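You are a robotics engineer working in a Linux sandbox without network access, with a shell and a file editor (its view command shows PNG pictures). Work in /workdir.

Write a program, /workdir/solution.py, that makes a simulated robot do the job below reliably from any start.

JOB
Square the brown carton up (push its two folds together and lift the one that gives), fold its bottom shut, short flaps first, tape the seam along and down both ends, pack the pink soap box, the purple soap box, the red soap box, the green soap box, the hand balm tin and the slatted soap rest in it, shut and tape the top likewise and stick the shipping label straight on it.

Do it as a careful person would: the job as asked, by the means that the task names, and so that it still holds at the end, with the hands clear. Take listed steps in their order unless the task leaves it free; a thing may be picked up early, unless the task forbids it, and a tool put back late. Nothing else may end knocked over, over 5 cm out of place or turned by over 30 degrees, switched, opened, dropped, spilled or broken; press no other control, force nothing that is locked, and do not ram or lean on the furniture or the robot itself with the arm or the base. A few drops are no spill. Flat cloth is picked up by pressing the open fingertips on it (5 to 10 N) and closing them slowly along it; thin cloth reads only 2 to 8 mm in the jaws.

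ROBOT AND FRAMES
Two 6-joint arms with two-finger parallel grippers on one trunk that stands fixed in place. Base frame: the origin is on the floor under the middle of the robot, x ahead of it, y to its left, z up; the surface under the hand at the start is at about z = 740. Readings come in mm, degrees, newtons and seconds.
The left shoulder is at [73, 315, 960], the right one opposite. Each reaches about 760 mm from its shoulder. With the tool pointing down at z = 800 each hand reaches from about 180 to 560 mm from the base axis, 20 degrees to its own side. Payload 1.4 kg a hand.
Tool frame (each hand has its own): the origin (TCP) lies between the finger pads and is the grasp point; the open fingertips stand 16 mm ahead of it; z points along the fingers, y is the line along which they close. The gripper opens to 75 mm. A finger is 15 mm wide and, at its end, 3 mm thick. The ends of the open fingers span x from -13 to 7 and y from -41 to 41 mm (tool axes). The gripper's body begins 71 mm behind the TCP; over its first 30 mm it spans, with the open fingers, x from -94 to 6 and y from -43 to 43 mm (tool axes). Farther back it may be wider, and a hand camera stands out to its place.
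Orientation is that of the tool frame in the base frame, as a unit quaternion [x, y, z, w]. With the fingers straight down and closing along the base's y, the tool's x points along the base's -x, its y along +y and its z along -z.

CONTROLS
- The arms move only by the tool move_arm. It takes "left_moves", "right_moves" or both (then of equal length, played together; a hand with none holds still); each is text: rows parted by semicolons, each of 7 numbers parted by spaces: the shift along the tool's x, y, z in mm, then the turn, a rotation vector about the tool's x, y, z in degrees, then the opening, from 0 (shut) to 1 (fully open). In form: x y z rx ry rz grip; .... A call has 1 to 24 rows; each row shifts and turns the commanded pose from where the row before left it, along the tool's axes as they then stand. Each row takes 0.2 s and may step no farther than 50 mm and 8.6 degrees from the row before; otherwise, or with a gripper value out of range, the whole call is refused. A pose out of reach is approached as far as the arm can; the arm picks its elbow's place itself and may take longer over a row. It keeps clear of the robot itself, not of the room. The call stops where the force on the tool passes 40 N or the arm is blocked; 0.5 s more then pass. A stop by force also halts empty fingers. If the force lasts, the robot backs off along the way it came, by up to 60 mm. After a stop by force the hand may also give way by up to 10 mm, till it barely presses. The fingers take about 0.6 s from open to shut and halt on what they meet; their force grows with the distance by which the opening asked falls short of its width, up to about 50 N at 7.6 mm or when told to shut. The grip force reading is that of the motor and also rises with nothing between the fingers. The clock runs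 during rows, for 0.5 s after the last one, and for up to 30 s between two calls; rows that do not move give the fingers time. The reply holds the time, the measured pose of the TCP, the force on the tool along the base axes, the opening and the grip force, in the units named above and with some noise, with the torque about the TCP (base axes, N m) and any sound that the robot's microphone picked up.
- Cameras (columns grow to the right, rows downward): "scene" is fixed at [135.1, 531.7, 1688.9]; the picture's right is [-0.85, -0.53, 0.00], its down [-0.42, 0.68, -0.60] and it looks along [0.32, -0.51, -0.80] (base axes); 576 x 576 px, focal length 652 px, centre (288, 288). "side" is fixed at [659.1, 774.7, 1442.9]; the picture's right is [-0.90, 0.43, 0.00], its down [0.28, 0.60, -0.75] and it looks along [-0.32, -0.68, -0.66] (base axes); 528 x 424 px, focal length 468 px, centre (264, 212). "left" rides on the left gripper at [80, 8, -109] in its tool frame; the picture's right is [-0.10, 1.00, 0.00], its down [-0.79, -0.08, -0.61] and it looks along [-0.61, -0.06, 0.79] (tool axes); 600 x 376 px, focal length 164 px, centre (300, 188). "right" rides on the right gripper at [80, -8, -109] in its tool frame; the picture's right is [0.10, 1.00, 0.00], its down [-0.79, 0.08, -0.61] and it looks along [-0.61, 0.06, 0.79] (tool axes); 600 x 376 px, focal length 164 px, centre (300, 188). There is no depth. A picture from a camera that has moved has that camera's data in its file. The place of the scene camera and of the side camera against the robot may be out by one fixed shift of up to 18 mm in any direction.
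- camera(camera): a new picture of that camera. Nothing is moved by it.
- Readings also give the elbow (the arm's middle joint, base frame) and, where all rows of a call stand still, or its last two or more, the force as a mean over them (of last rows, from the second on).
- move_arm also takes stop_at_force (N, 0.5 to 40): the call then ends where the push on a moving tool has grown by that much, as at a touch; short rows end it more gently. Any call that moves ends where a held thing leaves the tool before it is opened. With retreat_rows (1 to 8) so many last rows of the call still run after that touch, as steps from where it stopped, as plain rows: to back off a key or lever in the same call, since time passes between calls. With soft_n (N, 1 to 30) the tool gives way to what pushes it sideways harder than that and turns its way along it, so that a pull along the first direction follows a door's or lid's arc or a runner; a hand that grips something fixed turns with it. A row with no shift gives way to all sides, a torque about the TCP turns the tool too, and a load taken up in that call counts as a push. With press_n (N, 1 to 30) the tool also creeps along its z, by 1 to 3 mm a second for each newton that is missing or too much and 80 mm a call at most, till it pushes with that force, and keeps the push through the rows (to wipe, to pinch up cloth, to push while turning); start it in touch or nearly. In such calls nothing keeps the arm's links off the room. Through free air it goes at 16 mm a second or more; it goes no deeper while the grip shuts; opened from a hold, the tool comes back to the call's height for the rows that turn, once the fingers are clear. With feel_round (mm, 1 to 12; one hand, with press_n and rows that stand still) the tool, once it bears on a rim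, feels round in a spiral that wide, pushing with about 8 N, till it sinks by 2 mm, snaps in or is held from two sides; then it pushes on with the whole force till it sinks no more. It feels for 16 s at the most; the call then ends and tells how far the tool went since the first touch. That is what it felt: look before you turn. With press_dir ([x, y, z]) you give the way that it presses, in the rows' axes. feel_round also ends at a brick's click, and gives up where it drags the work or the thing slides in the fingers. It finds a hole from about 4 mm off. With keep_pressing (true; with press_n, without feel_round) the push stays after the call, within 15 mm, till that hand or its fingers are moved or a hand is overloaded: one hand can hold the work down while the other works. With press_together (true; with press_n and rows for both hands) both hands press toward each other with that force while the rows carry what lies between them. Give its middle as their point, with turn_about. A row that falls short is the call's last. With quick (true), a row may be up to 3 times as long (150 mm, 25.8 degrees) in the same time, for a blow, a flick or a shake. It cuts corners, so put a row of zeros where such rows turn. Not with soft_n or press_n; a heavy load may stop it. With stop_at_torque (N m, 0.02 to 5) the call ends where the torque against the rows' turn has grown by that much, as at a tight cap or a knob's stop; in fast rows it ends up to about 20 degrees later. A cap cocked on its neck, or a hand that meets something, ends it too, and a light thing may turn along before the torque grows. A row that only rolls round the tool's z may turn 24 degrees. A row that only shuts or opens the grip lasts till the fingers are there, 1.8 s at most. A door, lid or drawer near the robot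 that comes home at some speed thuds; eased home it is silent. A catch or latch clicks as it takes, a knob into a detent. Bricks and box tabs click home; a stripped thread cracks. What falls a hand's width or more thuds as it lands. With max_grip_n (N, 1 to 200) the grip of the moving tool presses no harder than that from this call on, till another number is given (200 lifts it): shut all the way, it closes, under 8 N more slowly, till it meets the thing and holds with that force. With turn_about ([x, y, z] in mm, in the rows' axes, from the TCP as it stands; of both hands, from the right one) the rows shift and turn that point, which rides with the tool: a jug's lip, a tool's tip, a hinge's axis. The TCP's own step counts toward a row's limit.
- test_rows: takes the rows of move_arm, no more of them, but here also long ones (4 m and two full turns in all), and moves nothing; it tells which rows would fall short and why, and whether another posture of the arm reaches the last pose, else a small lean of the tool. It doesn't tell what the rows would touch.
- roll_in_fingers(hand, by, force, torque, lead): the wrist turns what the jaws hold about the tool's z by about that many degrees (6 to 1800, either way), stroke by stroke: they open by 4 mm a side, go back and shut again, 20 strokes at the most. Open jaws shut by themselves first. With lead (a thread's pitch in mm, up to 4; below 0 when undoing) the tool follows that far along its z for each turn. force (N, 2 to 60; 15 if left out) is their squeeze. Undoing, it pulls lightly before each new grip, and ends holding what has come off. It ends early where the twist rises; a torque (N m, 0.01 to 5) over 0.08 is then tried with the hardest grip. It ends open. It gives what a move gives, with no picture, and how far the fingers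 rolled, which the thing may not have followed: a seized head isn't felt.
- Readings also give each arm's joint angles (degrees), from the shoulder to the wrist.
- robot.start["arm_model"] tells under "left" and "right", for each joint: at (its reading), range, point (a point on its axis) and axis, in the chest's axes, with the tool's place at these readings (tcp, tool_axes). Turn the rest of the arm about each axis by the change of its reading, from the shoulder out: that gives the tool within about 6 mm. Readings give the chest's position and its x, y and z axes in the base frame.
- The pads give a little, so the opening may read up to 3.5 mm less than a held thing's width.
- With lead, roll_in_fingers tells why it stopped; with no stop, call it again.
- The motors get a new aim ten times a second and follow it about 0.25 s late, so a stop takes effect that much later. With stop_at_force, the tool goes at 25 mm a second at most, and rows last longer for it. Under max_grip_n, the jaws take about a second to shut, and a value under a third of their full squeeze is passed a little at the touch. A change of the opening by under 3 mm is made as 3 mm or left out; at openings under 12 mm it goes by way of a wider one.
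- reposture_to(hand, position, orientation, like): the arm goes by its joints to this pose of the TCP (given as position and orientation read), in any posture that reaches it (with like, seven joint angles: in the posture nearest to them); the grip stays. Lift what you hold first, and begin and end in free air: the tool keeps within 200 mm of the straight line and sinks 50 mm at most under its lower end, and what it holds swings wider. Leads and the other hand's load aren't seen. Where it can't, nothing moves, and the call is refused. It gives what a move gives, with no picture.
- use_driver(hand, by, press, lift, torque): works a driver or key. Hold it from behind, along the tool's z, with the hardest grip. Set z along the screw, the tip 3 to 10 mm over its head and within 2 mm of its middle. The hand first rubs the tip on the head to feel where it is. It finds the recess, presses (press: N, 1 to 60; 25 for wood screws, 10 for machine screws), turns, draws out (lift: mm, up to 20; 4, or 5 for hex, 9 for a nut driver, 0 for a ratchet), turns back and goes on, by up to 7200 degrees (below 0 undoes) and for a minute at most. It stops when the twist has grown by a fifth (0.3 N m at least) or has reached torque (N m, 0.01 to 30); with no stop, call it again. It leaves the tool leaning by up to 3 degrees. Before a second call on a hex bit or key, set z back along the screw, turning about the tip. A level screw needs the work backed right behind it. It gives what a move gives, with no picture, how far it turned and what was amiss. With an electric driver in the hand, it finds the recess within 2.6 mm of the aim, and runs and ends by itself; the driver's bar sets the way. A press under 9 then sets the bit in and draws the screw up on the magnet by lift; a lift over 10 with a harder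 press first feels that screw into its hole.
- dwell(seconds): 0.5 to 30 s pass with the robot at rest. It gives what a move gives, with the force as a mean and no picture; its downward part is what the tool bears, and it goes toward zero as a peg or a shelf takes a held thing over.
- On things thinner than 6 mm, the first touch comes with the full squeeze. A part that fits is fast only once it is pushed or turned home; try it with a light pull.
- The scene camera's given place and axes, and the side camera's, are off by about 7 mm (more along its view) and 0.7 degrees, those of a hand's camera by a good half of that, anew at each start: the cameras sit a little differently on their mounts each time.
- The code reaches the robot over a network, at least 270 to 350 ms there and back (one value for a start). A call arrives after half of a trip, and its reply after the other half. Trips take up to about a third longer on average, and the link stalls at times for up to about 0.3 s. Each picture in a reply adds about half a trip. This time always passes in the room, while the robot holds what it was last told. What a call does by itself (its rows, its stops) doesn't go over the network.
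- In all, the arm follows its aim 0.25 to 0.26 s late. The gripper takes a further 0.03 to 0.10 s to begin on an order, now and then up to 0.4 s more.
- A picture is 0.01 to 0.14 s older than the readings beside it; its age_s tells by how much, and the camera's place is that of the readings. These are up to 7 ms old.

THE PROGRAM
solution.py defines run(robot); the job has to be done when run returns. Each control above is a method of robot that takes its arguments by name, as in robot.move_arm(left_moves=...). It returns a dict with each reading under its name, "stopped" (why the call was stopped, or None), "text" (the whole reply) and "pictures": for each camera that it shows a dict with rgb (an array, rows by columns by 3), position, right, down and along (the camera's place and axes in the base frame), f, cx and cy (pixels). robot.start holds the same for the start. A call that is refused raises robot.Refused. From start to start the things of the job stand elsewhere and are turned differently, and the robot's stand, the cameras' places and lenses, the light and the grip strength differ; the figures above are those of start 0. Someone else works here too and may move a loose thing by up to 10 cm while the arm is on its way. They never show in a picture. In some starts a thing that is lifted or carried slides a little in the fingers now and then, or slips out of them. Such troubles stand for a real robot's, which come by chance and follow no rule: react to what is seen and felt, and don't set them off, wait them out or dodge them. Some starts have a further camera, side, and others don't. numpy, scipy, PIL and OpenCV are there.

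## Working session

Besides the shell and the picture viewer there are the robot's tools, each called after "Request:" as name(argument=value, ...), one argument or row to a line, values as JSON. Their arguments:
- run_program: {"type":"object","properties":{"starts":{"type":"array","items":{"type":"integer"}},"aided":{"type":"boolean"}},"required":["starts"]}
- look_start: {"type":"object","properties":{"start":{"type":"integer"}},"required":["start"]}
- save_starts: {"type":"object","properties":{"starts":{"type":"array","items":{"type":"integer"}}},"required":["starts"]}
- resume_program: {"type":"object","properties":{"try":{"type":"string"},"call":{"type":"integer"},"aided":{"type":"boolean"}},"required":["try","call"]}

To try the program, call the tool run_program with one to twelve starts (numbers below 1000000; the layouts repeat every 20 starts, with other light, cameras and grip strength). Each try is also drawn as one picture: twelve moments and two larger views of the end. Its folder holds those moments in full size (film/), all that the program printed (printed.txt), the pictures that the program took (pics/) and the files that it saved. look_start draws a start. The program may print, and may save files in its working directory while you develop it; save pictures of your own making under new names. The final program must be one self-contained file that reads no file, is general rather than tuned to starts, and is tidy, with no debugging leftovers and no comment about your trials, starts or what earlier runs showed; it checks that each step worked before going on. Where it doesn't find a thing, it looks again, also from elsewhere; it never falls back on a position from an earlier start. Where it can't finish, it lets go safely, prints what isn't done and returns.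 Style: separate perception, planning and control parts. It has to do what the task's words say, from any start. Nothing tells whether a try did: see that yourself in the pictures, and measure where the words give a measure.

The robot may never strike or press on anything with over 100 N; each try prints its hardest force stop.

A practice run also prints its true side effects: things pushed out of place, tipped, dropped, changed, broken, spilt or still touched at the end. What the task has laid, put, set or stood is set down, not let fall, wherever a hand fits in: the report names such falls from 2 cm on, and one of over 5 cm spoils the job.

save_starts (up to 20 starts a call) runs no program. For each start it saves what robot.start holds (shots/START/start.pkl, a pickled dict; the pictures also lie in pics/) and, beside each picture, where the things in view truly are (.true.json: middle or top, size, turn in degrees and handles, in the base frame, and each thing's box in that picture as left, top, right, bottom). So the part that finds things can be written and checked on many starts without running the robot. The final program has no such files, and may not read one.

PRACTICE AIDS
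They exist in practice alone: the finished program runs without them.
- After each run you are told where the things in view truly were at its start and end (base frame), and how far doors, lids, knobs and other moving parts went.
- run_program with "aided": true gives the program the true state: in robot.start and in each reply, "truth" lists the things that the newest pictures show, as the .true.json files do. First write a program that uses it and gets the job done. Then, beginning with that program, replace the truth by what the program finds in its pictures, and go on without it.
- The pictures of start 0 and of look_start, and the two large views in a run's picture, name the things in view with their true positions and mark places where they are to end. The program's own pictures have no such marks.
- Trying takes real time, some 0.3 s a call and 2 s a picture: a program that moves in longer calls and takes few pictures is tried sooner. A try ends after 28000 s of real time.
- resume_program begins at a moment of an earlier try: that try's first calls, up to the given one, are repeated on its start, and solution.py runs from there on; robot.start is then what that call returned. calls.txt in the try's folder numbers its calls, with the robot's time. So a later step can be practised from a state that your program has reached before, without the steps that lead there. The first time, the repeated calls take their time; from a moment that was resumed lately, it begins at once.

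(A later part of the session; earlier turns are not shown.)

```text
truly, parts that move: brown carton left wall turns from 90 (shut) to 0 (open) degrees: 2 at the start, 2 to 135 on the way, 89.9 at the end; brown carton left bottom flap turns from 90 (shut) to 0 (open) degrees: 0 at the start, 0 to 154.1 on the way, 89.7 at the end; brown carton front bottom flap turns from 90 (shut) to 0 (open) degrees: 0 at the start, -1.1 to 90.4 on the way, 90 at the end; brown carton back wall turns from 90 (shut) to 0 (open) degrees: 178 at the start, 45 to 178 on the way, 90.1 at the end; brown carton back bottom flap turns from 90 (shut) to 0 (open) degrees: 0 at the start, -9.1 to 90.4 on the way, 90 at the end; brown carton left top flap turns from 90 (shut) to 0 (open) degrees: 0 at the start, 0 to 92.3 on the way, 89.9 at the end; brown carton front top flap turns from 90 (shut) to 0 (open) degrees: 0 at the start, -4 to 90.3 on the way, 90.2 at the end; brown carton back top flap turns from 90 (shut) to 0 (open) degrees: 0 at the start, -0.3 to 90.3 on the way, 90.2 at the end
pack the red soap box: the red soap box has been moved

start 116: the program ran to its end; ended at 1412 s after 749 calls; force stops 0; side effects: none; picture: runs/091_start116/film.png
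truly, at the start (base frame, mm): brown carton middle [315.0, 25.0, 742.0], turned -93.0 degrees; pink soap box middle [281.0, 357.0, 766.0], turned -102.0 degrees; brown carton inside top [271.0, 27.0, 823.0], turned -93.0 degrees; purple soap box middle [258.0, 270.0, 766.0], turned -104.0 degrees; red soap box middle [390.0, 328.0, 766.0], turned -106.0 degrees; green soap box middle [367.0, 241.0, 766.0], turned -108.0 degrees; hand balm tin middle [487.0, 304.0, 763.0], turned -105.0 degrees; slatted soap rest middle [478.0, 211.0, 760.0], turned -15.0 degrees; shipping label middle [374.0, -492.0, 826.0], turned -97.0 degrees; brown carton front bottom flap middle [224.0, 29.0, 742.0], turned to 0.0 degrees (shut 90.0, open 0.0); brown carton left bottom flap middle [229.0, 59.0, 748.0], turned to 0.0 degrees (shut 90.0, open 0.0); brown carton left wall middle [317.0, 55.0, 748.0], turned to 2.0 degrees (shut 90.0, open 0.0); brown carton back wall middle [307.0, -135.0, 751.0], turned to 178.0 degrees (shut 90.0, open 0.0); brown carton back bottom flap middle [216.0, -131.0, 751.0], turned to 0.0 degrees (shut 90.0, open 0.0); brown carton left top flap middle [404.0, 50.0, 748.0], turned to 0.0 degrees (shut 90.0, open 0.0); brown carton front top flap middle [406.0, 20.0, 742.0], turned to 0.0 degrees (shut 90.0, open 0.0)
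truly, at the end (base frame, mm): brown carton middle [461.0, -70.0, 792.0], turned -152.0 degrees; pink soap box middle [465.0, 25.0, 763.0], turned -64.0 degrees; purple soap box middle [387.0, -22.0, 763.0], turned 116.0 degrees; red soap box middle [465.0, 25.0, 794.0], turned -64.0 degrees; green soap box middle [386.0, -22.0, 794.0], turned 116.0 degrees; hand balm tin middle [472.0, 28.0, 821.0], turned -64.0 degrees; slatted soap rest middle [388.0, -21.0, 819.0], turned -154.0 degrees; shipping label middle [408.0, 26.0, 845.0], turned -63.0 degrees; red tape gun middle [353.0, -351.0, 780.0], turned -7.0 degrees; packing tool board middle [348.0, -426.0, 745.0], turned -97.0 degrees; order board middle [378.0, 284.0, 745.0], turned -105.0 degrees; label feeder middle [400.0, -495.0, 788.0], turned -97.0 degrees; brown carton back wall middle [384.0, 75.0, 792.0], turned to 90.1 degrees (shut 90.0, open 0.0); brown carton right top flap middle [359.0, -31.0, 839.0], turned to 89.9 degrees (shut 90.0, open 0.0); brown carton back top flap middle [403.0, 39.0, 843.0], turned to 90.2 degrees (shut 90.0, open 0.0); brown carton right wall middle [323.0, -50.0, 792.0], turned to 89.9 degrees (shut 90.0, open 0.0)
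truly, parts that move: brown carton front bottom flap turns from 90 (shut) to 0 (open) degrees: 0 at the start, -1.8 to 90.4 on the way, 90 at the end; brown carton left bottom flap turns from 90 (shut) to 0 (open) degrees: 0 at the start, 0 to 154.1 on the way, 89.7 at the end; brown carton left wall turns from 90 (shut) to 0 (open) degrees: 2 at the start, 2 to 135 on the way, 89.9 at the end; brown carton back wall turns from 90 (shut) to 0 (open) degrees: 178 at the start, 45 to 178 on the way, 90.1 at the end; brown carton back bottom flap turns from 90 (shut) to 0 (open) degrees: 0 at the start, -13.9 to 90.4 on the way, 90 at the end; brown carton left top flap turns from 90 (shut) to 0 (open) degrees: 0 at the start, 0 to 90 on the way, 89.9 at the end; brown carton front top flap turns from 90 (shut) to 0 (open) degrees: 0 at the start, -6 to 90.3 on the way, 90.2 at the end; brown carton back top flap turns from 90 (shut) to 0 (open) degrees: 0 at the start, -0.7 to 90.3 on the way, 90.2 at the end
fetch gun: a move ended early (stopped in row 15 (right hand): the held thing left the tool; the commanded pose is now the measured one)
The gun slipped out of the fingers.
fetch gun: the gun has been moved
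pack the pink soap box: the pink soap box isn't where it was
pack the pink soap box: a move ended early (stopped in row 1 (left hand): the held thing left the tool; the commanded pose is now the measured one)
The pink soap box slipped out of the fingers.
pack the green soap box: the green soap box has been moved
pack the green soap box: a move ended early (stopped in row 5 (left hand): the held thing left the tool; the commanded pose is now the measured one)
The green soap box slipped out of the fingers.

start 117: the program ran to its end; ended at 1179 s after 649 calls; force stops 0; side effects: none; picture: runs/091_start117/film.png
truly, at the start (base frame, mm): brown carton middle [288.0, 27.0, 742.0], turned -96.0 degrees; pink soap box middle [263.0, 332.0, 766.0], turned -85.0 degrees; brown carton inside top [244.0, 32.0, 823.0], turned -96.0 degrees; purple soap box middle [266.0, 242.0, 766.0], turned -87.0 degrees; red soap box middle [375.0, 336.0, 766.0], turned -89.0 degrees; green soap box middle [379.0, 246.0, 766.0], turned -91.0 degrees; hand balm tin middle [475.0, 343.0, 763.0], turned -88.0 degrees; slatted soap rest middle [495.0, 251.0, 760.0], turned 2.0 degrees; shipping label middle [399.0, -460.0, 826.0], turned -100.0 degrees; brown carton left wall middle [291.0, 57.0, 748.0], turned to 2.0 degrees (shut 90.0, open 0.0); brown carton back wall middle [271.0, -132.0, 751.0], turned to 178.0 degrees (shut 90.0, open 0.0); brown carton front bottom flap middle [197.0, 37.0, 742.0], turned to 0.0 degrees (shut 90.0, open 0.0); brown carton left bottom flap middle [204.0, 67.0, 748.0], turned to 0.0 degrees (shut 90.0, open 0.0); brown carton back bottom flap middle [180.0, -122.0, 751.0], turned to 0.0 degrees (shut 90.0, open 0.0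); brown carton front top flap middle [379.0, 18.0, 742.0], turned to 0.0 degrees (shut 90.0, open 0.0); brown carton left top flap middle [378.0, 48.0, 748.0], turned to 0.0 degrees (shut 90.0, open 0.0)
truly, at the end (base frame, mm): brown carton middle [453.0, -42.0, 792.0], turned -149.0 degrees; pink soap box middle [450.0, 53.0, 763.0], turned -60.0 degrees; purple soap box middle [374.0, 2.0, 763.0], turned 121.0 degrees; red soap box middle [449.0, 54.0, 794.0], turned -60.0 degrees; green soap box middle [373.0, 1.0, 794.0], turned 120.0 degrees; hand balm tin middle [456.0, 57.0, 821.0], turned -45.0 degrees; slatted soap rest middle [372.0, 1.0, 819.0], turned -150.0 degrees; shipping label middle [393.0, 56.0, 845.0], turned -60.0 degrees; red tape gun middle [383.0, -314.0, 780.0], turned -9.0 degrees; packing tool board middle [375.0, -393.0, 745.0], turned -100.0 degrees; order board middle [377.0, 291.0, 745.0], turned -88.0 degrees; label feeder middle [424.0, -464.0, 788.0], turned -100.0 degrees; brown carton back wall middle [368.0, 98.0, 792.0], turned to 90.1 degrees (shut 90.0, open 0.0); brown carton back top flap middle [389.0, 63.0, 843.0], turned to 90.2 degrees (shut 90.0, open 0.0); brown carton left top flap middle [471.0, 65.0, 839.0], turned to 90.0 degrees (shut 90.0, open 0.0); brown carton right top flap middle [350.0, -9.0, 839.0], turned to 90.0 degrees (shut 90.0, open 0.0)
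truly, parts that move: brown carton left wall turns from 90 (shut) to 0 (open) degrees: 2 at the start, 2 to 135 on the way, 89.9 at the end; brown carton back wall turns from 90 (shut) to 0 (open) degrees: 178 at the start, 45 to 178 on the way, 90.1 at the end; brown carton front bottom flap turns from 90 (shut) to 0 (open) degrees: 0 at the start, -4.8 to 90.4 on the way, 90 at the end; brown carton left bottom flap turns from 90 (shut) to 0 (open) degrees: 0 at the start, 0 to 156.6 on the way, 89.7 at the end; brown carton back bottom flap turns from 90 (shut) to 0 (open) degrees: 0 at the start, -13.5 to 90.4 on the way, 90 at the end; brown carton front top flap turns from 90 (shut) to 0 (open) degrees: 0 at the start, -3.6 to 90.3 on the way, 90.2 at the end; brown carton left top flap turns from 90 (shut) to 0 (open) degrees: 0 at the start, 0 to 90.9 on the way, 90 at the end; brown carton back top flap turns from 90 (shut) to 0 (open) degrees: 0 at the start, 0 to 90.3 on the way, 90.2 at the end

start 121: the program ran to its end; ended at 1152 s after 613 calls; force stops 0; side effects: none; picture: runs/091_start121/film.png
truly, at the start (base frame, mm): brown carton middle [395.0, 35.0, 742.0], turned -87.0 degrees; pink soap box middle [390.0, 321.0, 766.0], turned -88.0 degrees; brown carton inside top [351.0, 33.0, 823.0], turned -87.0 degrees; purple soap box middle [389.0, 231.0, 766.0], turned -90.0 degrees; red soap box middle [503.0, 320.0, 766.0], turned -92.0 degrees; green soap box middle [502.0, 230.0, 766.0], turned -94.0 degrees; hand balm tin middle [603.0, 321.0, 763.0], turned -91.0 degrees; slatted soap rest middle [618.0, 229.0, 760.0], turned -1.0 degrees; shipping label middle [536.0, -460.0, 826.0], turned -87.0 degrees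; brown carton front bottom flap middle [304.0, 30.0, 742.0], turned to 0.0 degrees (shut 90.0, open 0.0); brown carton left bottom flap middle [307.0, 61.0, 748.0], turned to 0.0 degrees (shut 90.0, open 0.0); brown carton back bottom flap middle [312.0, -129.0, 751.0], turned to 0.0 degrees (shut 90.0, open 0.0); brown carton left wall middle [394.0, 65.0, 748.0], turned to 2.0 degrees (shut 90.0, open 0.0); brown carton back wall middle [403.0, -125.0, 751.0], turned to 178.0 degrees (shut 90.0, open 0.0); brown carton left top flap middle [481.0, 69.0, 748.0], turned to 0.0 degrees (shut 90.0, open 0.0); brown carton front top flap middle [487.0, 39.0, 742.0], turned to 0.0 degrees (shut 90.0, open 0.0)
truly, at the end (base frame, mm): brown carton middle [478.0, -43.0, 792.0], turned -146.0 degrees; pink soap box middle [469.0, 49.0, 763.0], turned -58.0 degrees; brown carton inside top [432.0, 25.0, 748.0], turned -146.0 degrees; red soap box middle [469.0, 49.0, 794.0], turned -59.0 degrees; green soap box middle [391.0, -9.0, 794.0], turned 122.0 degrees; hand balm tin middle [479.0, 56.0, 821.0], turned -44.0 degrees; slatted soap rest middle [392.0, -8.0, 819.0], turned -148.0 degrees; shipping label middle [410.0, 51.0, 845.0], turned -56.0 degrees; red tape gun middle [490.0, -325.0, 780.0], turned 3.0 degrees; packing tool board middle [498.0, -400.0, 745.0], turned -87.0 degrees; order board middle [503.0, 275.0, 745.0], turned -91.0 degrees; brown carton back wall middle [386.0, 92.0, 792.0], turned to 90.1 degrees (shut 90.0, open 0.0); brown carton back top flap middle [409.0, 59.0, 843.0], turned to 90.2 degrees (shut 90.0, open 0.0); label feeder middle [562.0, -459.0, 788.0], turned -87.0 degrees; brown carton right top flap middle [373.0, -15.0, 839.0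], turned to 90.0 degrees (shut 90.0, open 0.0); brown carton right wall middle [340.0, -38.0, 792.0], turned to 89.9 degrees (shut 90.0, open 0.0)
truly, parts that move: brown carton front bottom flap turns from 90 (shut) to 0 (open) degrees: 0 at the start, -0.4 to 90.4 on the way, 90 at the end; brown carton left bottom flap turns from 90 (shut) to 0 (open) degrees: 0 at the start, 0 to 154.7 on the way, 89.7 at the end; brown carton back bottom flap turns from 90 (shut) to 0 (open) degrees: 0 at the start, -9.1 to 90.4 on the way, 90 at the end; brown carton left wall turns from 90 (shut) to 0 (open) degrees: 2 at the start, 2 to 135 on the way, 89.9 at the end; brown carton back wall turns from 90 (shut) to 0 (open) degrees: 178 at the start, 45 to 178 on the way, 90.1 at the end; brown carton left top flap turns from 90 (shut) to 0 (open) degrees: 0 at the start, 0 to 90.3 on the way, 89.9 at the end; brown carton front top flap turns from 90 (shut) to 0 (open) degrees: 0 at the start, -3.7 to 90.3 on the way, 90.2 at the end; brown carton back top flap turns from 90 (shut) to 0 (open) degrees: 0 at the start, -0.5 to 90.3 on the way, 90.2 at the end

start 123: the program ran to its end; ended at 1219 s after 638 calls; force stops 0; side effects: none; picture: runs/091_start123/film.png
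truly, at the start (base frame, mm): brown carton middle [388.0, 60.0, 742.0], turned -88.0 degrees; pink soap box middle [342.0, 325.0, 766.0], turned -79.0 degrees; brown carton inside top [344.0, 58.0, 823.0], turned -88.0 degrees; purple soap box middle [355.0, 236.0, 766.0], turned -81.0 degrees; red soap box middle [454.0, 340.0, 766.0], turned -83.0 degrees; green soap box middle [467.0, 251.0, 766.0], turned -85.0 degrees; hand balm tin middle [553.0, 356.0, 763.0], turned -82.0 degrees; slatted soap rest middle [581.0, 267.0, 760.0], turned 8.0 degrees; shipping label middle [521.0, -464.0, 826.0], turned -95.0 degrees; brown carton back bottom flap middle [302.0, -103.0, 751.0], turned to 0.0 degrees (shut 90.0, open 0.0); brown carton back wall middle [394.0, -100.0, 751.0], turned to 178.0 degrees (shut 90.0, open 0.0); brown carton front bottom flap middle [297.0, 57.0, 742.0], turned to 0.0 degrees (shut 90.0, open 0.0); brown carton left bottom flap middle [300.0, 87.0, 748.0], turned to 0.0 degrees (shut 90.0, open 0.0); order board middle [460.0, 296.0, 745.0], turned -82.0 degrees; brown carton left wall middle [388.0, 90.0, 748.0], turned to 2.0 degrees (shut 90.0, open 0.0); brown carton back top flap middle [485.0, -97.0, 751.0], turned to 0.0 degrees (shut 90.0, open 0.0)
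truly, at the end (base frame, mm): brown carton middle [450.0, -57.0, 792.0], turned -148.0 degrees; pink soap box middle [444.0, 36.0, 763.0], turned -60.0 degrees; brown carton inside top [407.0, 13.0, 748.0], turned -148.0 degrees; purple soap box middle [369.0, -19.0, 763.0], turned 120.0 degrees; red soap box middle [369.0, -17.0, 794.0], turned 120.0 degrees; green soap box middle [449.0, 40.0, 794.0], turned -63.0 degrees; hand balm tin middle [362.0, -22.0, 821.0], turned 135.0 degrees; slatted soap rest middle [452.0, 43.0, 819.0], turned 25.0 degrees; shipping label middle [386.0, 35.0, 845.0], turned -59.0 degrees; order board middle [460.0, 296.0, 745.0], turned -82.0 degrees; red tape gun middle [488.0, -328.0, 780.0], turned -4.0 degrees; packing tool board middle [492.0, -399.0, 745.0], turned -95.0 degrees; brown carton back wall middle [363.0, 83.0, 792.0], turned to 90.1 degrees (shut 90.0, open 0.0); brown carton back top flap middle [385.0, 48.0, 843.0], turned to 90.2 degrees (shut 90.0, open 0.0); label feeder middle [547.0, -466.0, 788.0], turned -95.0 degrees; brown carton right top flap middle [346.0, -24.0, 839.0], turned to 89.9 degrees (shut 90.0, open 0.0)
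truly, parts that move: brown carton back bottom flap turns from 90 (shut) to 0 (open) degrees: 0 at the start, -19.2 to 90.4 on the way, 90 at the end; brown carton back wall turns from 90 (shut) to 0 (open) degrees: 178 at the start, 45 to 178 on the way, 90.1 at the end; brown carton front bottom flap turns from 90 (shut) to 0 (open) degrees: 0 at the start, -0.7 to 90.3 on the way, 90 at the end; brown carton left bottom flap turns from 90 (shut) to 0 (open) degrees: 0 at the start, 0 to 152.5 on the way, 89.7 at the end; brown carton left wall turns from 90 (shut) to 0 (open) degrees: 2 at the start, 2 to 135 on the way, 89.9 at the end; brown carton back top flap turns from 90 (shut) to 0 (open) degrees: 0 at the start, -0.1 to 90.3 on the way, 90.2 at the end; brown carton right wall turns from 90 (shut) to 0 (open) degrees: 2 at the start, 2 to 135 on the way, 89.9 at the end; brown carton right bottom flap turns from 90 (shut) to 0 (open) degrees: -0 at the start, -0 to 161.6 on the way, 89.7 at the end
pack the red soap box: the red soap box has been moved

start 125: the program ran to its end; ended at 1191 s after 631 calls; force stops 0; side effects: none; picture: runs/091_start125/film.png
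truly, at the start (base frame, mm): brown carton middle [372.0, 100.0, 742.0], turned -90.0 degrees; pink soap box middle [402.0, 293.0, 766.0], turned 6.0 degrees; brown carton inside top [327.0, 100.0, 823.0], turned -90.0 degrees; purple soap box middle [492.0, 297.0, 766.0], turned 4.0 degrees; red soap box middle [397.0, 406.0, 766.0], turned 2.0 degrees; green soap box middle [487.0, 410.0, 766.0], turned 0.0 degrees; hand balm tin middle [391.0, 506.0, 763.0], turned 3.0 degrees; slatted soap rest middle [482.0, 526.0, 760.0], turned 93.0 degrees; shipping label middle [440.0, -424.0, 826.0], turned -100.0 degrees; brown carton back bottom flap middle [281.0, -60.0, 751.0], turned to 0.0 degrees (shut 90.0, open 0.0); brown carton front bottom flap middle [281.0, 100.0, 742.0], turned to 0.0 degrees (shut 90.0, open 0.0); brown carton left bottom flap middle [285.0, 130.0, 748.0], turned to 0.0 degrees (shut 90.0, open 0.0); brown carton back wall middle [372.0, -60.0, 751.0], turned to 178.0 degrees (shut 90.0, open 0.0); brown carton left wall middle [372.0, 130.0, 748.0], turned to 2.0 degrees (shut 90.0, open 0.0); order board middle [442.0, 408.0, 745.0], turned 3.0 degrees; brown carton back top flap middle [463.0, -60.0, 751.0], turned to 0.0 degrees (shut 90.0, open 0.0)
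truly, at the end (base frame, mm): brown carton middle [490.0, -75.0, 792.0], turned -150.0 degrees; pink soap box middle [491.0, 17.0, 763.0], turned 118.0 degrees; brown carton inside top [449.0, -5.0, 748.0], turned -150.0 degrees; purple soap box middle [415.0, -34.0, 763.0], turned -61.0 degrees; red soap box middle [493.0, 18.0, 794.0], turned -62.0 degrees; green soap box middle [414.0, -34.0, 794.0], turned 118.0 degrees; hand balm tin middle [499.0, 22.0, 821.0], turned 43.0 degrees; slatted soap rest middle [412.0, -33.0, 819.0], turned -151.0 degrees; shipping label middle [429.0, 20.0, 845.0], turned -61.0 degrees; red tape gun middle [422.0, -281.0, 780.0], turned -11.0 degrees; packing tool board middle [417.0, -357.0, 745.0], turned -100.0 degrees; label feeder middle [467.0, -428.0, 788.0], turned -100.0 degrees; order board middle [442.0, 408.0, 745.0], turned 3.0 degrees; brown carton right top flap middle [387.0, -41.0, 839.0], turned to 89.9 degrees (shut 90.0, open 0.0); brown carton right wall middle [352.0, -61.0, 792.0], turned to 89.9 degrees (shut 90.0, open 0.0); brown carton back wall middle [407.0, 66.0, 792.0], turned to 90.1 degrees (shut 90.0, open 0.0)
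truly, parts that move: brown carton back bottom flap turns from 90 (shut) to 0 (open) degrees: 0 at the start, -19.2 to 90.4 on the way, 90 at the end; brown carton front bottom flap turns from 90 (shut) to 0 (open) degrees: 0 at the start, -3.3 to 90.4 on the way, 90 at the end; brown carton left bottom flap turns from 90 (shut) to 0 (open) degrees: 0 at the start, 0 to 155.6 on the way, 89.7 at the end; brown carton back wall turns from 90 (shut) to 0 (open) degrees: 178 at the start, 45 to 178 on the way, 90.1 at the end; brown carton left wall turns from 90 (shut) to 0 (open) degrees: 2 at the start, 2 to 135 on the way, 89.9 at the end; brown carton back top flap turns from 90 (shut) to 0 (open) degrees: 0 at the start, -0.5 to 90.3 on the way, 90.2 at the end; brown carton front top flap turns from 90 (shut) to 0 (open) degrees: 0 at the start, -2.1 to 90.3 on the way, 90.2 at the end; brown carton right wall turns from 90 (shut) to 0 (open) degrees: 2 at the start, 2 to 135 on the way, 89.9 at the end
pack the purple soap box: the purple soap box has been moved

start 128: the program ran to its end; ended at 1219 s after 634 calls; force stops 0; side effects: none; picture: runs/091_start128/film.png
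truly, at the start (base frame, mm): brown carton middle [394.0, -37.0, 742.0], turned -89.0 degrees; pink soap box middle [335.0, 298.0, 766.0], turned -84.0 degrees; brown carton inside top [349.0, -38.0, 823.0], turned -89.0 degrees; purple soap box middle [339.0, 208.0, 766.0], turned -86.0 degrees; red soap box middle [448.0, 303.0, 766.0], turned -88.0 degrees; green soap box middle [452.0, 213.0, 766.0], turned -90.0 degrees; hand balm tin middle [548.0, 309.0, 763.0], turned -87.0 degrees; slatted soap rest middle [568.0, 218.0, 760.0], turned 3.0 degrees; shipping label middle [544.0, -510.0, 826.0], turned -79.0 degrees; brown carton left bottom flap middle [306.0, -9.0, 748.0], turned to 0.0 degrees (shut 90.0, open 0.0); brown carton front bottom flap middle [303.0, -39.0, 742.0], turned to 0.0 degrees (shut 90.0, open 0.0); order board middle [450.0, 258.0, 745.0], turned -87.0 degrees; brown carton back bottom flap middle [306.0, -199.0, 751.0], turned to 0.0 degrees (shut 90.0, open 0.0); brown carton left wall middle [393.0, -7.0, 748.0], turned to 2.0 degrees (shut 90.0, open 0.0); brown carton back wall middle [397.0, -197.0, 751.0], turned to 178.0 degrees (shut 90.0, open 0.0); brown carton left top flap middle [481.0, -5.0, 748.0], turned to 0.0 degrees (shut 90.0, open 0.0)
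truly, at the end (base frame, mm): brown carton middle [455.0, -48.0, 792.0], turned -143.0 degrees; pink soap box middle [444.0, 40.0, 763.0], turned -55.0 degrees; brown carton inside top [406.0, 17.0, 748.0], turned -143.0 degrees; purple soap box middle [368.0, -20.0, 763.0], turned 124.0 degrees; red soap box middle [442.0, 41.0, 794.0], turned -56.0 degrees; green soap box middle [369.0, -18.0, 794.0], turned 124.0 degrees; hand balm tin middle [450.0, 47.0, 821.0], turned -42.0 degrees; slatted soap rest middle [370.0, -17.0, 819.0], turned -145.0 degrees; shipping label middle [384.0, 39.0, 845.0], turned -54.0 degrees; red tape gun middle [478.0, -383.0, 780.0], turned 11.0 degrees; order board middle [450.0, 258.0, 745.0], turned -87.0 degrees; brown carton back wall middle [357.0, 83.0, 792.0], turned to 90.1 degrees (shut 90.0, open 0.0); brown carton back top flap middle [382.0, 50.0, 843.0], turned to 90.2 degrees (shut 90.0, open 0.0); packing tool board middle [498.0, -456.0, 745.0], turned -79.0 degrees; brown carton right top flap middle [349.0, -26.0, 839.0], turned to 89.9 degrees (shut 90.0, open 0.0); brown carton right wall middle [317.0, -50.0, 792.0], turned to 89.9 degrees (shut 90.0, open 0.0)
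truly, parts that move: brown carton left bottom flap turns from 90 (shut) to 0 (open) degrees: 0 at the start, 0 to 157.7 on the way, 89.7 at the end; brown carton front bottom flap turns from 90 (shut) to 0 (open) degrees: 0 at the start, -4.7 to 90.4 on the way, 90 at the end; brown carton back bottom flap turns from 90 (shut) to 0 (open) degrees: 0 at the start, -9.1 to 90.4 on the way, 90 at the end; brown carton left wall turns from 90 (shut) to 0 (open) degrees: 2 at the start, 2 to 135 on the way, 89.9 at the end; brown carton back wall turns from 90 (shut) to 0 (open) degrees: 178 at the start, 45 to 178 on the way, 90.1 at the end; brown carton left top flap turns from 90 (shut) to 0 (open) degrees: 0 at the start, 0 to 90 on the way, 89.9 at the end; brown carton front top flap turns from 90 (shut) to 0 (open) degrees: 0 at the start, -8.3 to 90.3 on the way, 90.2 at the end; brown carton back top flap turns from 90 (shut) to 0 (open) degrees: 0 at the start, 0 to 90.3 on the way, 90.2 at the end
pack the purple soap box: a move ended early (stopped in row 1 (left hand): the held thing left the tool; the commanded pose is now the measured one)
The purple soap box slipped out of the fingers.

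start 130: the program ran to its end; ended at 1136 s after 595 calls; force stops 0; side effects: pk tools was pushed out of place; picture: runs/091_start130/film.png
truly, at the start (base frame, mm): brown carton middle [406.0, 22.0, 742.0], turned -90.0 degrees; pink soap box middle [332.0, 313.0, 766.0], turned -84.0 degrees; brown carton inside top [361.0, 22.0, 823.0], turned -90.0 degrees; purple soap box middle [337.0, 223.0, 766.0], turned -86.0 degrees; red soap box middle [445.0, 320.0, 766.0], turned -88.0 degrees; green soap box middle [450.0, 230.0, 766.0], turned -90.0 degrees; hand balm tin middle [545.0, 328.0, 763.0], turned -87.0 degrees; slatted soap rest middle [566.0, 237.0, 760.0], turned 3.0 degrees; shipping label middle [542.0, -474.0, 826.0], turned -91.0 degrees; brown carton front bottom flap middle [314.0, 22.0, 742.0], turned to 0.0 degrees (shut 90.0, open 0.0); brown carton back bottom flap middle [314.0, -138.0, 751.0], turned to 0.0 degrees (shut 90.0, open 0.0); brown carton left bottom flap middle [318.0, 52.0, 748.0], turned to 0.0 degrees (shut 90.0, open 0.0); brown carton back wall middle [406.0, -138.0, 751.0], turned to 178.0 degrees (shut 90.0, open 0.0); brown carton left wall middle [406.0, 52.0, 748.0], turned to 2.0 degrees (shut 90.0, open 0.0); brown carton front top flap middle [497.0, 22.0, 742.0], turned to 0.0 degrees (shut 90.0, open 0.0); brown carton left top flap middle [493.0, 52.0, 748.0], turned to 0.0 degrees (shut 90.0, open 0.0)
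truly, at the end (base frame, mm): brown carton middle [395.0, -55.0, 792.0], turned 161.0 degrees; pink soap box middle [463.0, 7.0, 763.0], turned -110.0 degrees; brown carton inside top [422.0, 23.0, 748.0], turned 161.0 degrees; purple soap box middle [374.0, 32.0, 763.0], turned 69.0 degrees; red soap box middle [464.0, 6.0, 794.0], turned -110.0 degrees; green soap box middle [373.0, 33.0, 794.0], turned 69.0 degrees; hand balm tin middle [473.0, 3.0, 821.0], turned -96.0 degrees; slatted soap rest middle [372.0, 32.0, 819.0], turned 159.0 degrees; shipping label middle [521.0, -592.0, 826.0], turned -90.0 degrees; order board middle [447.0, 275.0, 745.0], turned -87.0 degrees; red tape gun middle [504.0, -337.0, 769.0], turned 0.0 degrees; brown carton right top flap middle [355.0, 46.0, 839.0], turned to 90.0 degrees (shut 90.0, open 0.0); brown carton back top flap middle [435.0, 62.0, 843.0], turned to 90.3 degrees (shut 90.0, open 0.0); brown carton right wall middle [316.0, 59.0, 792.0], turned to 89.9 degrees (shut 90.0, open 0.0); brown carton back wall middle [448.0, 100.0, 792.0], turned to 90.1 degrees (shut 90.0, open 0.0); packing tool board middle [486.0, -529.0, 745.0], turned -90.0 degrees
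truly, parts that move: brown carton front bottom flap turns from 90 (shut) to 0 (open) degrees: 0 at the start, -2.3 to 90.4 on the way, 90 at the end; brown carton back bottom flap turns from 90 (shut) to 0 (open) degrees: 0 at the start, -14.4 to 90.4 on the way, 90 at the end; brown carton left bottom flap turns from 90 (shut) to 0 (open) degrees: 0 at the start, 0 to 155.1 on the way, 89.8 at the end; brown carton back wall turns from 90 (shut) to 0 (open) degrees: 178 at the start, 45 to 178 on the way, 90.1 at the end; brown carton left wall turns from 90 (shut) to 0 (open) degrees: 2 at the start, 2 to 135 on the way, 89.9 at the end; brown carton front top flap turns from 90 (shut) to 0 (open) degrees: 0 at the start, -5.2 to 90.3 on the way, 90.3 at the end; brown carton left top flap turns from 90 (shut) to 0 (open) degrees: 0 at the start, 0 to 90 on the way, 90 at the end; brown carton back top flap turns from 90 (shut) to 0 (open) degrees: 0 at the start, 0 to 90.3 on the way, 90.3 at the end
return gun: the gun isn't where it was
return gun: the gun can't be found
return gun: the gun can't be found
return gun: the gun can't be found
return gun: the gun can't be found

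start 133: the program ran to its end; ended at 1159 s after 613 calls; force stops 0; side effects: none; picture: runs/091_start133/film.png
truly, at the start (base frame, mm): brown carton middle [399.0, 60.0, 742.0], turned -95.0 degrees; pink soap box middle [349.0, 326.0, 766.0], turned -78.0 degrees; brown carton inside top [355.0, 64.0, 823.0], turned -95.0 degrees; purple soap box middle [362.0, 237.0, 766.0], turned -80.0 degrees; red soap box middle [461.0, 343.0, 766.0], turned -82.0 degrees; green soap box middle [474.0, 254.0, 766.0], turned -84.0 degrees; hand balm tin middle [559.0, 360.0, 763.0], turned -81.0 degrees; slatted soap rest middle [589.0, 271.0, 760.0], turned 9.0 degrees; shipping label middle [509.0, -478.0, 826.0], turned -80.0 degrees; brown carton back bottom flap middle [295.0, -91.0, 751.0], turned to 0.0 degrees (shut 90.0, open 0.0); brown carton front bottom flap middle [308.0, 68.0, 742.0], turned to 0.0 degrees (shut 90.0, open 0.0); brown carton back wall middle [386.0, -99.0, 751.0], turned to 178.0 degrees (shut 90.0, open 0.0); brown carton left bottom flap middle [314.0, 98.0, 748.0], turned to 0.0 degrees (shut 90.0, open 0.0); brown carton left wall middle [401.0, 90.0, 748.0], turned to 2.0 degrees (shut 90.0, open 0.0); brown carton back top flap middle [477.0, -107.0, 751.0], turned to 0.0 degrees (shut 90.0, open 0.0); brown carton front top flap middle [490.0, 53.0, 742.0], turned to 0.0 degrees (shut 90.0, open 0.0)
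truly, at the end (base frame, mm): brown carton middle [487.0, -16.0, 792.0], turned -154.0 degrees; pink soap box middle [493.0, 72.0, 763.0], turned -66.0 degrees; purple soap box middle [411.0, 26.0, 763.0], turned 114.0 degrees; red soap box middle [414.0, 28.0, 794.0], turned 114.0 degrees; green soap box middle [493.0, 74.0, 794.0], turned -66.0 degrees; hand balm tin middle [401.0, 23.0, 821.0], turned 129.0 degrees; slatted soap rest middle [495.0, 72.0, 819.0], turned 25.0 degrees; shipping label middle [435.0, 80.0, 846.0], turned -65.0 degrees; red tape gun middle [460.0, -353.0, 780.0], turned 9.0 degrees; packing tool board middle [464.0, -423.0, 745.0], turned -80.0 degrees; order board middle [467.0, 298.0, 745.0], turned -81.0 degrees; brown carton back wall middle [415.0, 132.0, 792.0], turned to 90.1 degrees (shut 90.0, open 0.0); brown carton back top flap middle [433.0, 95.0, 843.0], turned to 90.2 degrees (shut 90.0, open 0.0); label feeder middle [535.0, -474.0, 788.0], turned -80.0 degrees; brown carton right top flap middle [387.0, 27.0, 839.0], turned to 89.9 degrees (shut 90.0, open 0.0); brown carton left top flap middle [515.0, 89.0, 839.0], turned to 89.9 degrees (shut 90.0, open 0.0)
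truly, parts that move: brown carton back bottom flap turns from 90 (shut) to 0 (open) degrees: 0 at the start, -19.5 to 90.4 on the way, 90 at the end; brown carton front bottom flap turns from 90 (shut) to 0 (open) degrees: 0 at the start, -3 to 90.4 on the way, 90 at the end; brown carton back wall turns from 90 (shut) to 0 (open) degrees: 178 at the start, 45 to 178 on the way, 90.1 at the end; brown carton left bottom flap turns from 90 (shut) to 0 (open) degrees: 0 at the start, 0 to 156.5 on the way, 89.7 at the end; brown carton left wall turns from 90 (shut) to 0 (open) degrees: 2 at the start, 2 to 135 on the way, 89.9 at the end; brown carton back top flap turns from 90 (shut) to 0 (open) degrees: 0 at the start, 0 to 90.3 on the way, 90.2 at the end; brown carton front top flap turns from 90 (shut) to 0 (open) degrees: 0 at the start, -3.7 to 90.3 on the way, 90.2 at the end; brown carton right wall turns from 90 (shut) to 0 (open) degrees: 2 at the start, 2 to 135 on the way, 89.9 at the end

start 138: the program ran to its end; ended at 1197 s after 629 calls; force stops 0; side effects: none; picture: runs/091_start138/film.png
truly, at the start (base frame, mm): brown carton middle [391.0, 17.0, 742.0], turned -89.0 degrees; pink soap box middle [394.0, 388.0, 766.0], turned -93.0 degrees; brown carton inside top [346.0, 16.0, 823.0], turned -89.0 degrees; purple soap box middle [384.0, 299.0, 766.0], turned -95.0 degrees; red soap box middle [506.0, 375.0, 766.0], turned -97.0 degrees; green soap box middle [496.0, 286.0, 766.0], turned -99.0 degrees; hand balm tin middle [606.0, 366.0, 763.0], turned -96.0 degrees; slatted soap rest middle [611.0, 273.0, 760.0], turned -6.0 degrees; shipping label middle [503.0, -480.0, 826.0], turned -82.0 degrees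; brown carton front bottom flap middle [299.0, 15.0, 742.0], turned to 0.0 degrees (shut 90.0, open 0.0); brown carton left bottom flap middle [303.0, 45.0, 748.0], turned to 0.0 degrees (shut 90.0, open 0.0); brown carton back bottom flap middle [302.0, -145.0, 751.0], turned to 0.0 degrees (shut 90.0, open 0.0); brown carton left wall middle [390.0, 47.0, 748.0], turned to 2.0 degrees (shut 90.0, open 0.0); brown carton back wall middle [393.0, -143.0, 751.0], turned to 178.0 degrees (shut 90.0, open 0.0); brown carton left top flap middle [477.0, 48.0, 748.0], turned to 0.0 degrees (shut 90.0, open 0.0); brown carton front top flap middle [482.0, 18.0, 742.0], turned to 0.0 degrees (shut 90.0, open 0.0)
truly, at the end (base frame, mm): brown carton middle [484.0, -66.0, 792.0], turned -153.0 degrees; pink soap box middle [488.0, 26.0, 763.0], turned -65.0 degrees; brown carton inside top [446.0, 6.0, 748.0], turned -153.0 degrees; red soap box middle [487.0, 27.0, 794.0], turned -65.0 degrees; hand balm tin middle [496.0, 30.0, 821.0], turned -66.0 degrees; slatted soap rest middle [402.0, -21.0, 819.0], turned -155.0 degrees; shipping label middle [431.0, 30.0, 845.0], turned -64.0 degrees; red tape gun middle [450.0, -348.0, 780.0], turned 8.0 degrees; packing tool board middle [460.0, -423.0, 745.0], turned -82.0 degrees; order board middle [501.0, 330.0, 745.0], turned -97.0 degrees; label feeder middle [529.0, -476.0, 788.0], turned -82.0 degrees; brown carton back wall middle [409.0, 79.0, 792.0], turned to 90.1 degrees (shut 90.0, open 0.0); brown carton back top flap middle [427.0, 43.0, 843.0], turned to 90.2 degrees (shut 90.0, open 0.0); brown carton right top flap middle [383.0, -26.0, 839.0], turned to 89.9 degrees (shut 90.0, open 0.0); brown carton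 right wall middle [347.0, -44.0, 792.0], turned to 89.9 degrees (shut 90.0, open 0.0); brown carton front top flap middle [465.0, -30.0, 843.0], turned to 90.2 degrees (shut 90.0, open 0.0)
truly, parts that move: brown carton front bottom flap turns from 90 (shut) to 0 (open) degrees: 0 at the start, -2.2 to 90.4 on the way, 90 at the end; brown carton left bottom flap turns from 90 (shut) to 0 (open) degrees: 0 at the start, 0 to 157.7 on the way, 89.7 at the end; brown carton back bottom flap turns from 90 (shut) to 0 (open) degrees: 0 at the start, -9.2 to 90.4 on the way, 90 at the end; brown carton left wall turns from 90 (shut) to 0 (open) degrees: 2 at the start, 2 to 135 on the way, 89.9 at the end; brown carton back wall turns from 90 (shut) to 0 (open) degrees: 178 at the start, 45 to 178 on the way, 90.1 at the end; brown carton left top flap turns from 90 (shut) to 0 (open) degrees: 0 at the start, 0 to 91 on the way, 89.9 at the end; brown carton front top flap turns from 90 (shut) to 0 (open) degrees: 0 at the start, -5.5 to 90.3 on the way, 90.2 at the end; brown carton back top flap turns from 90 (shut) to 0 (open) degrees: 0 at the start, -0.4 to 90.3 on the way, 90.2 at the end
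pack the green soap box: the green soap box has been moved
```

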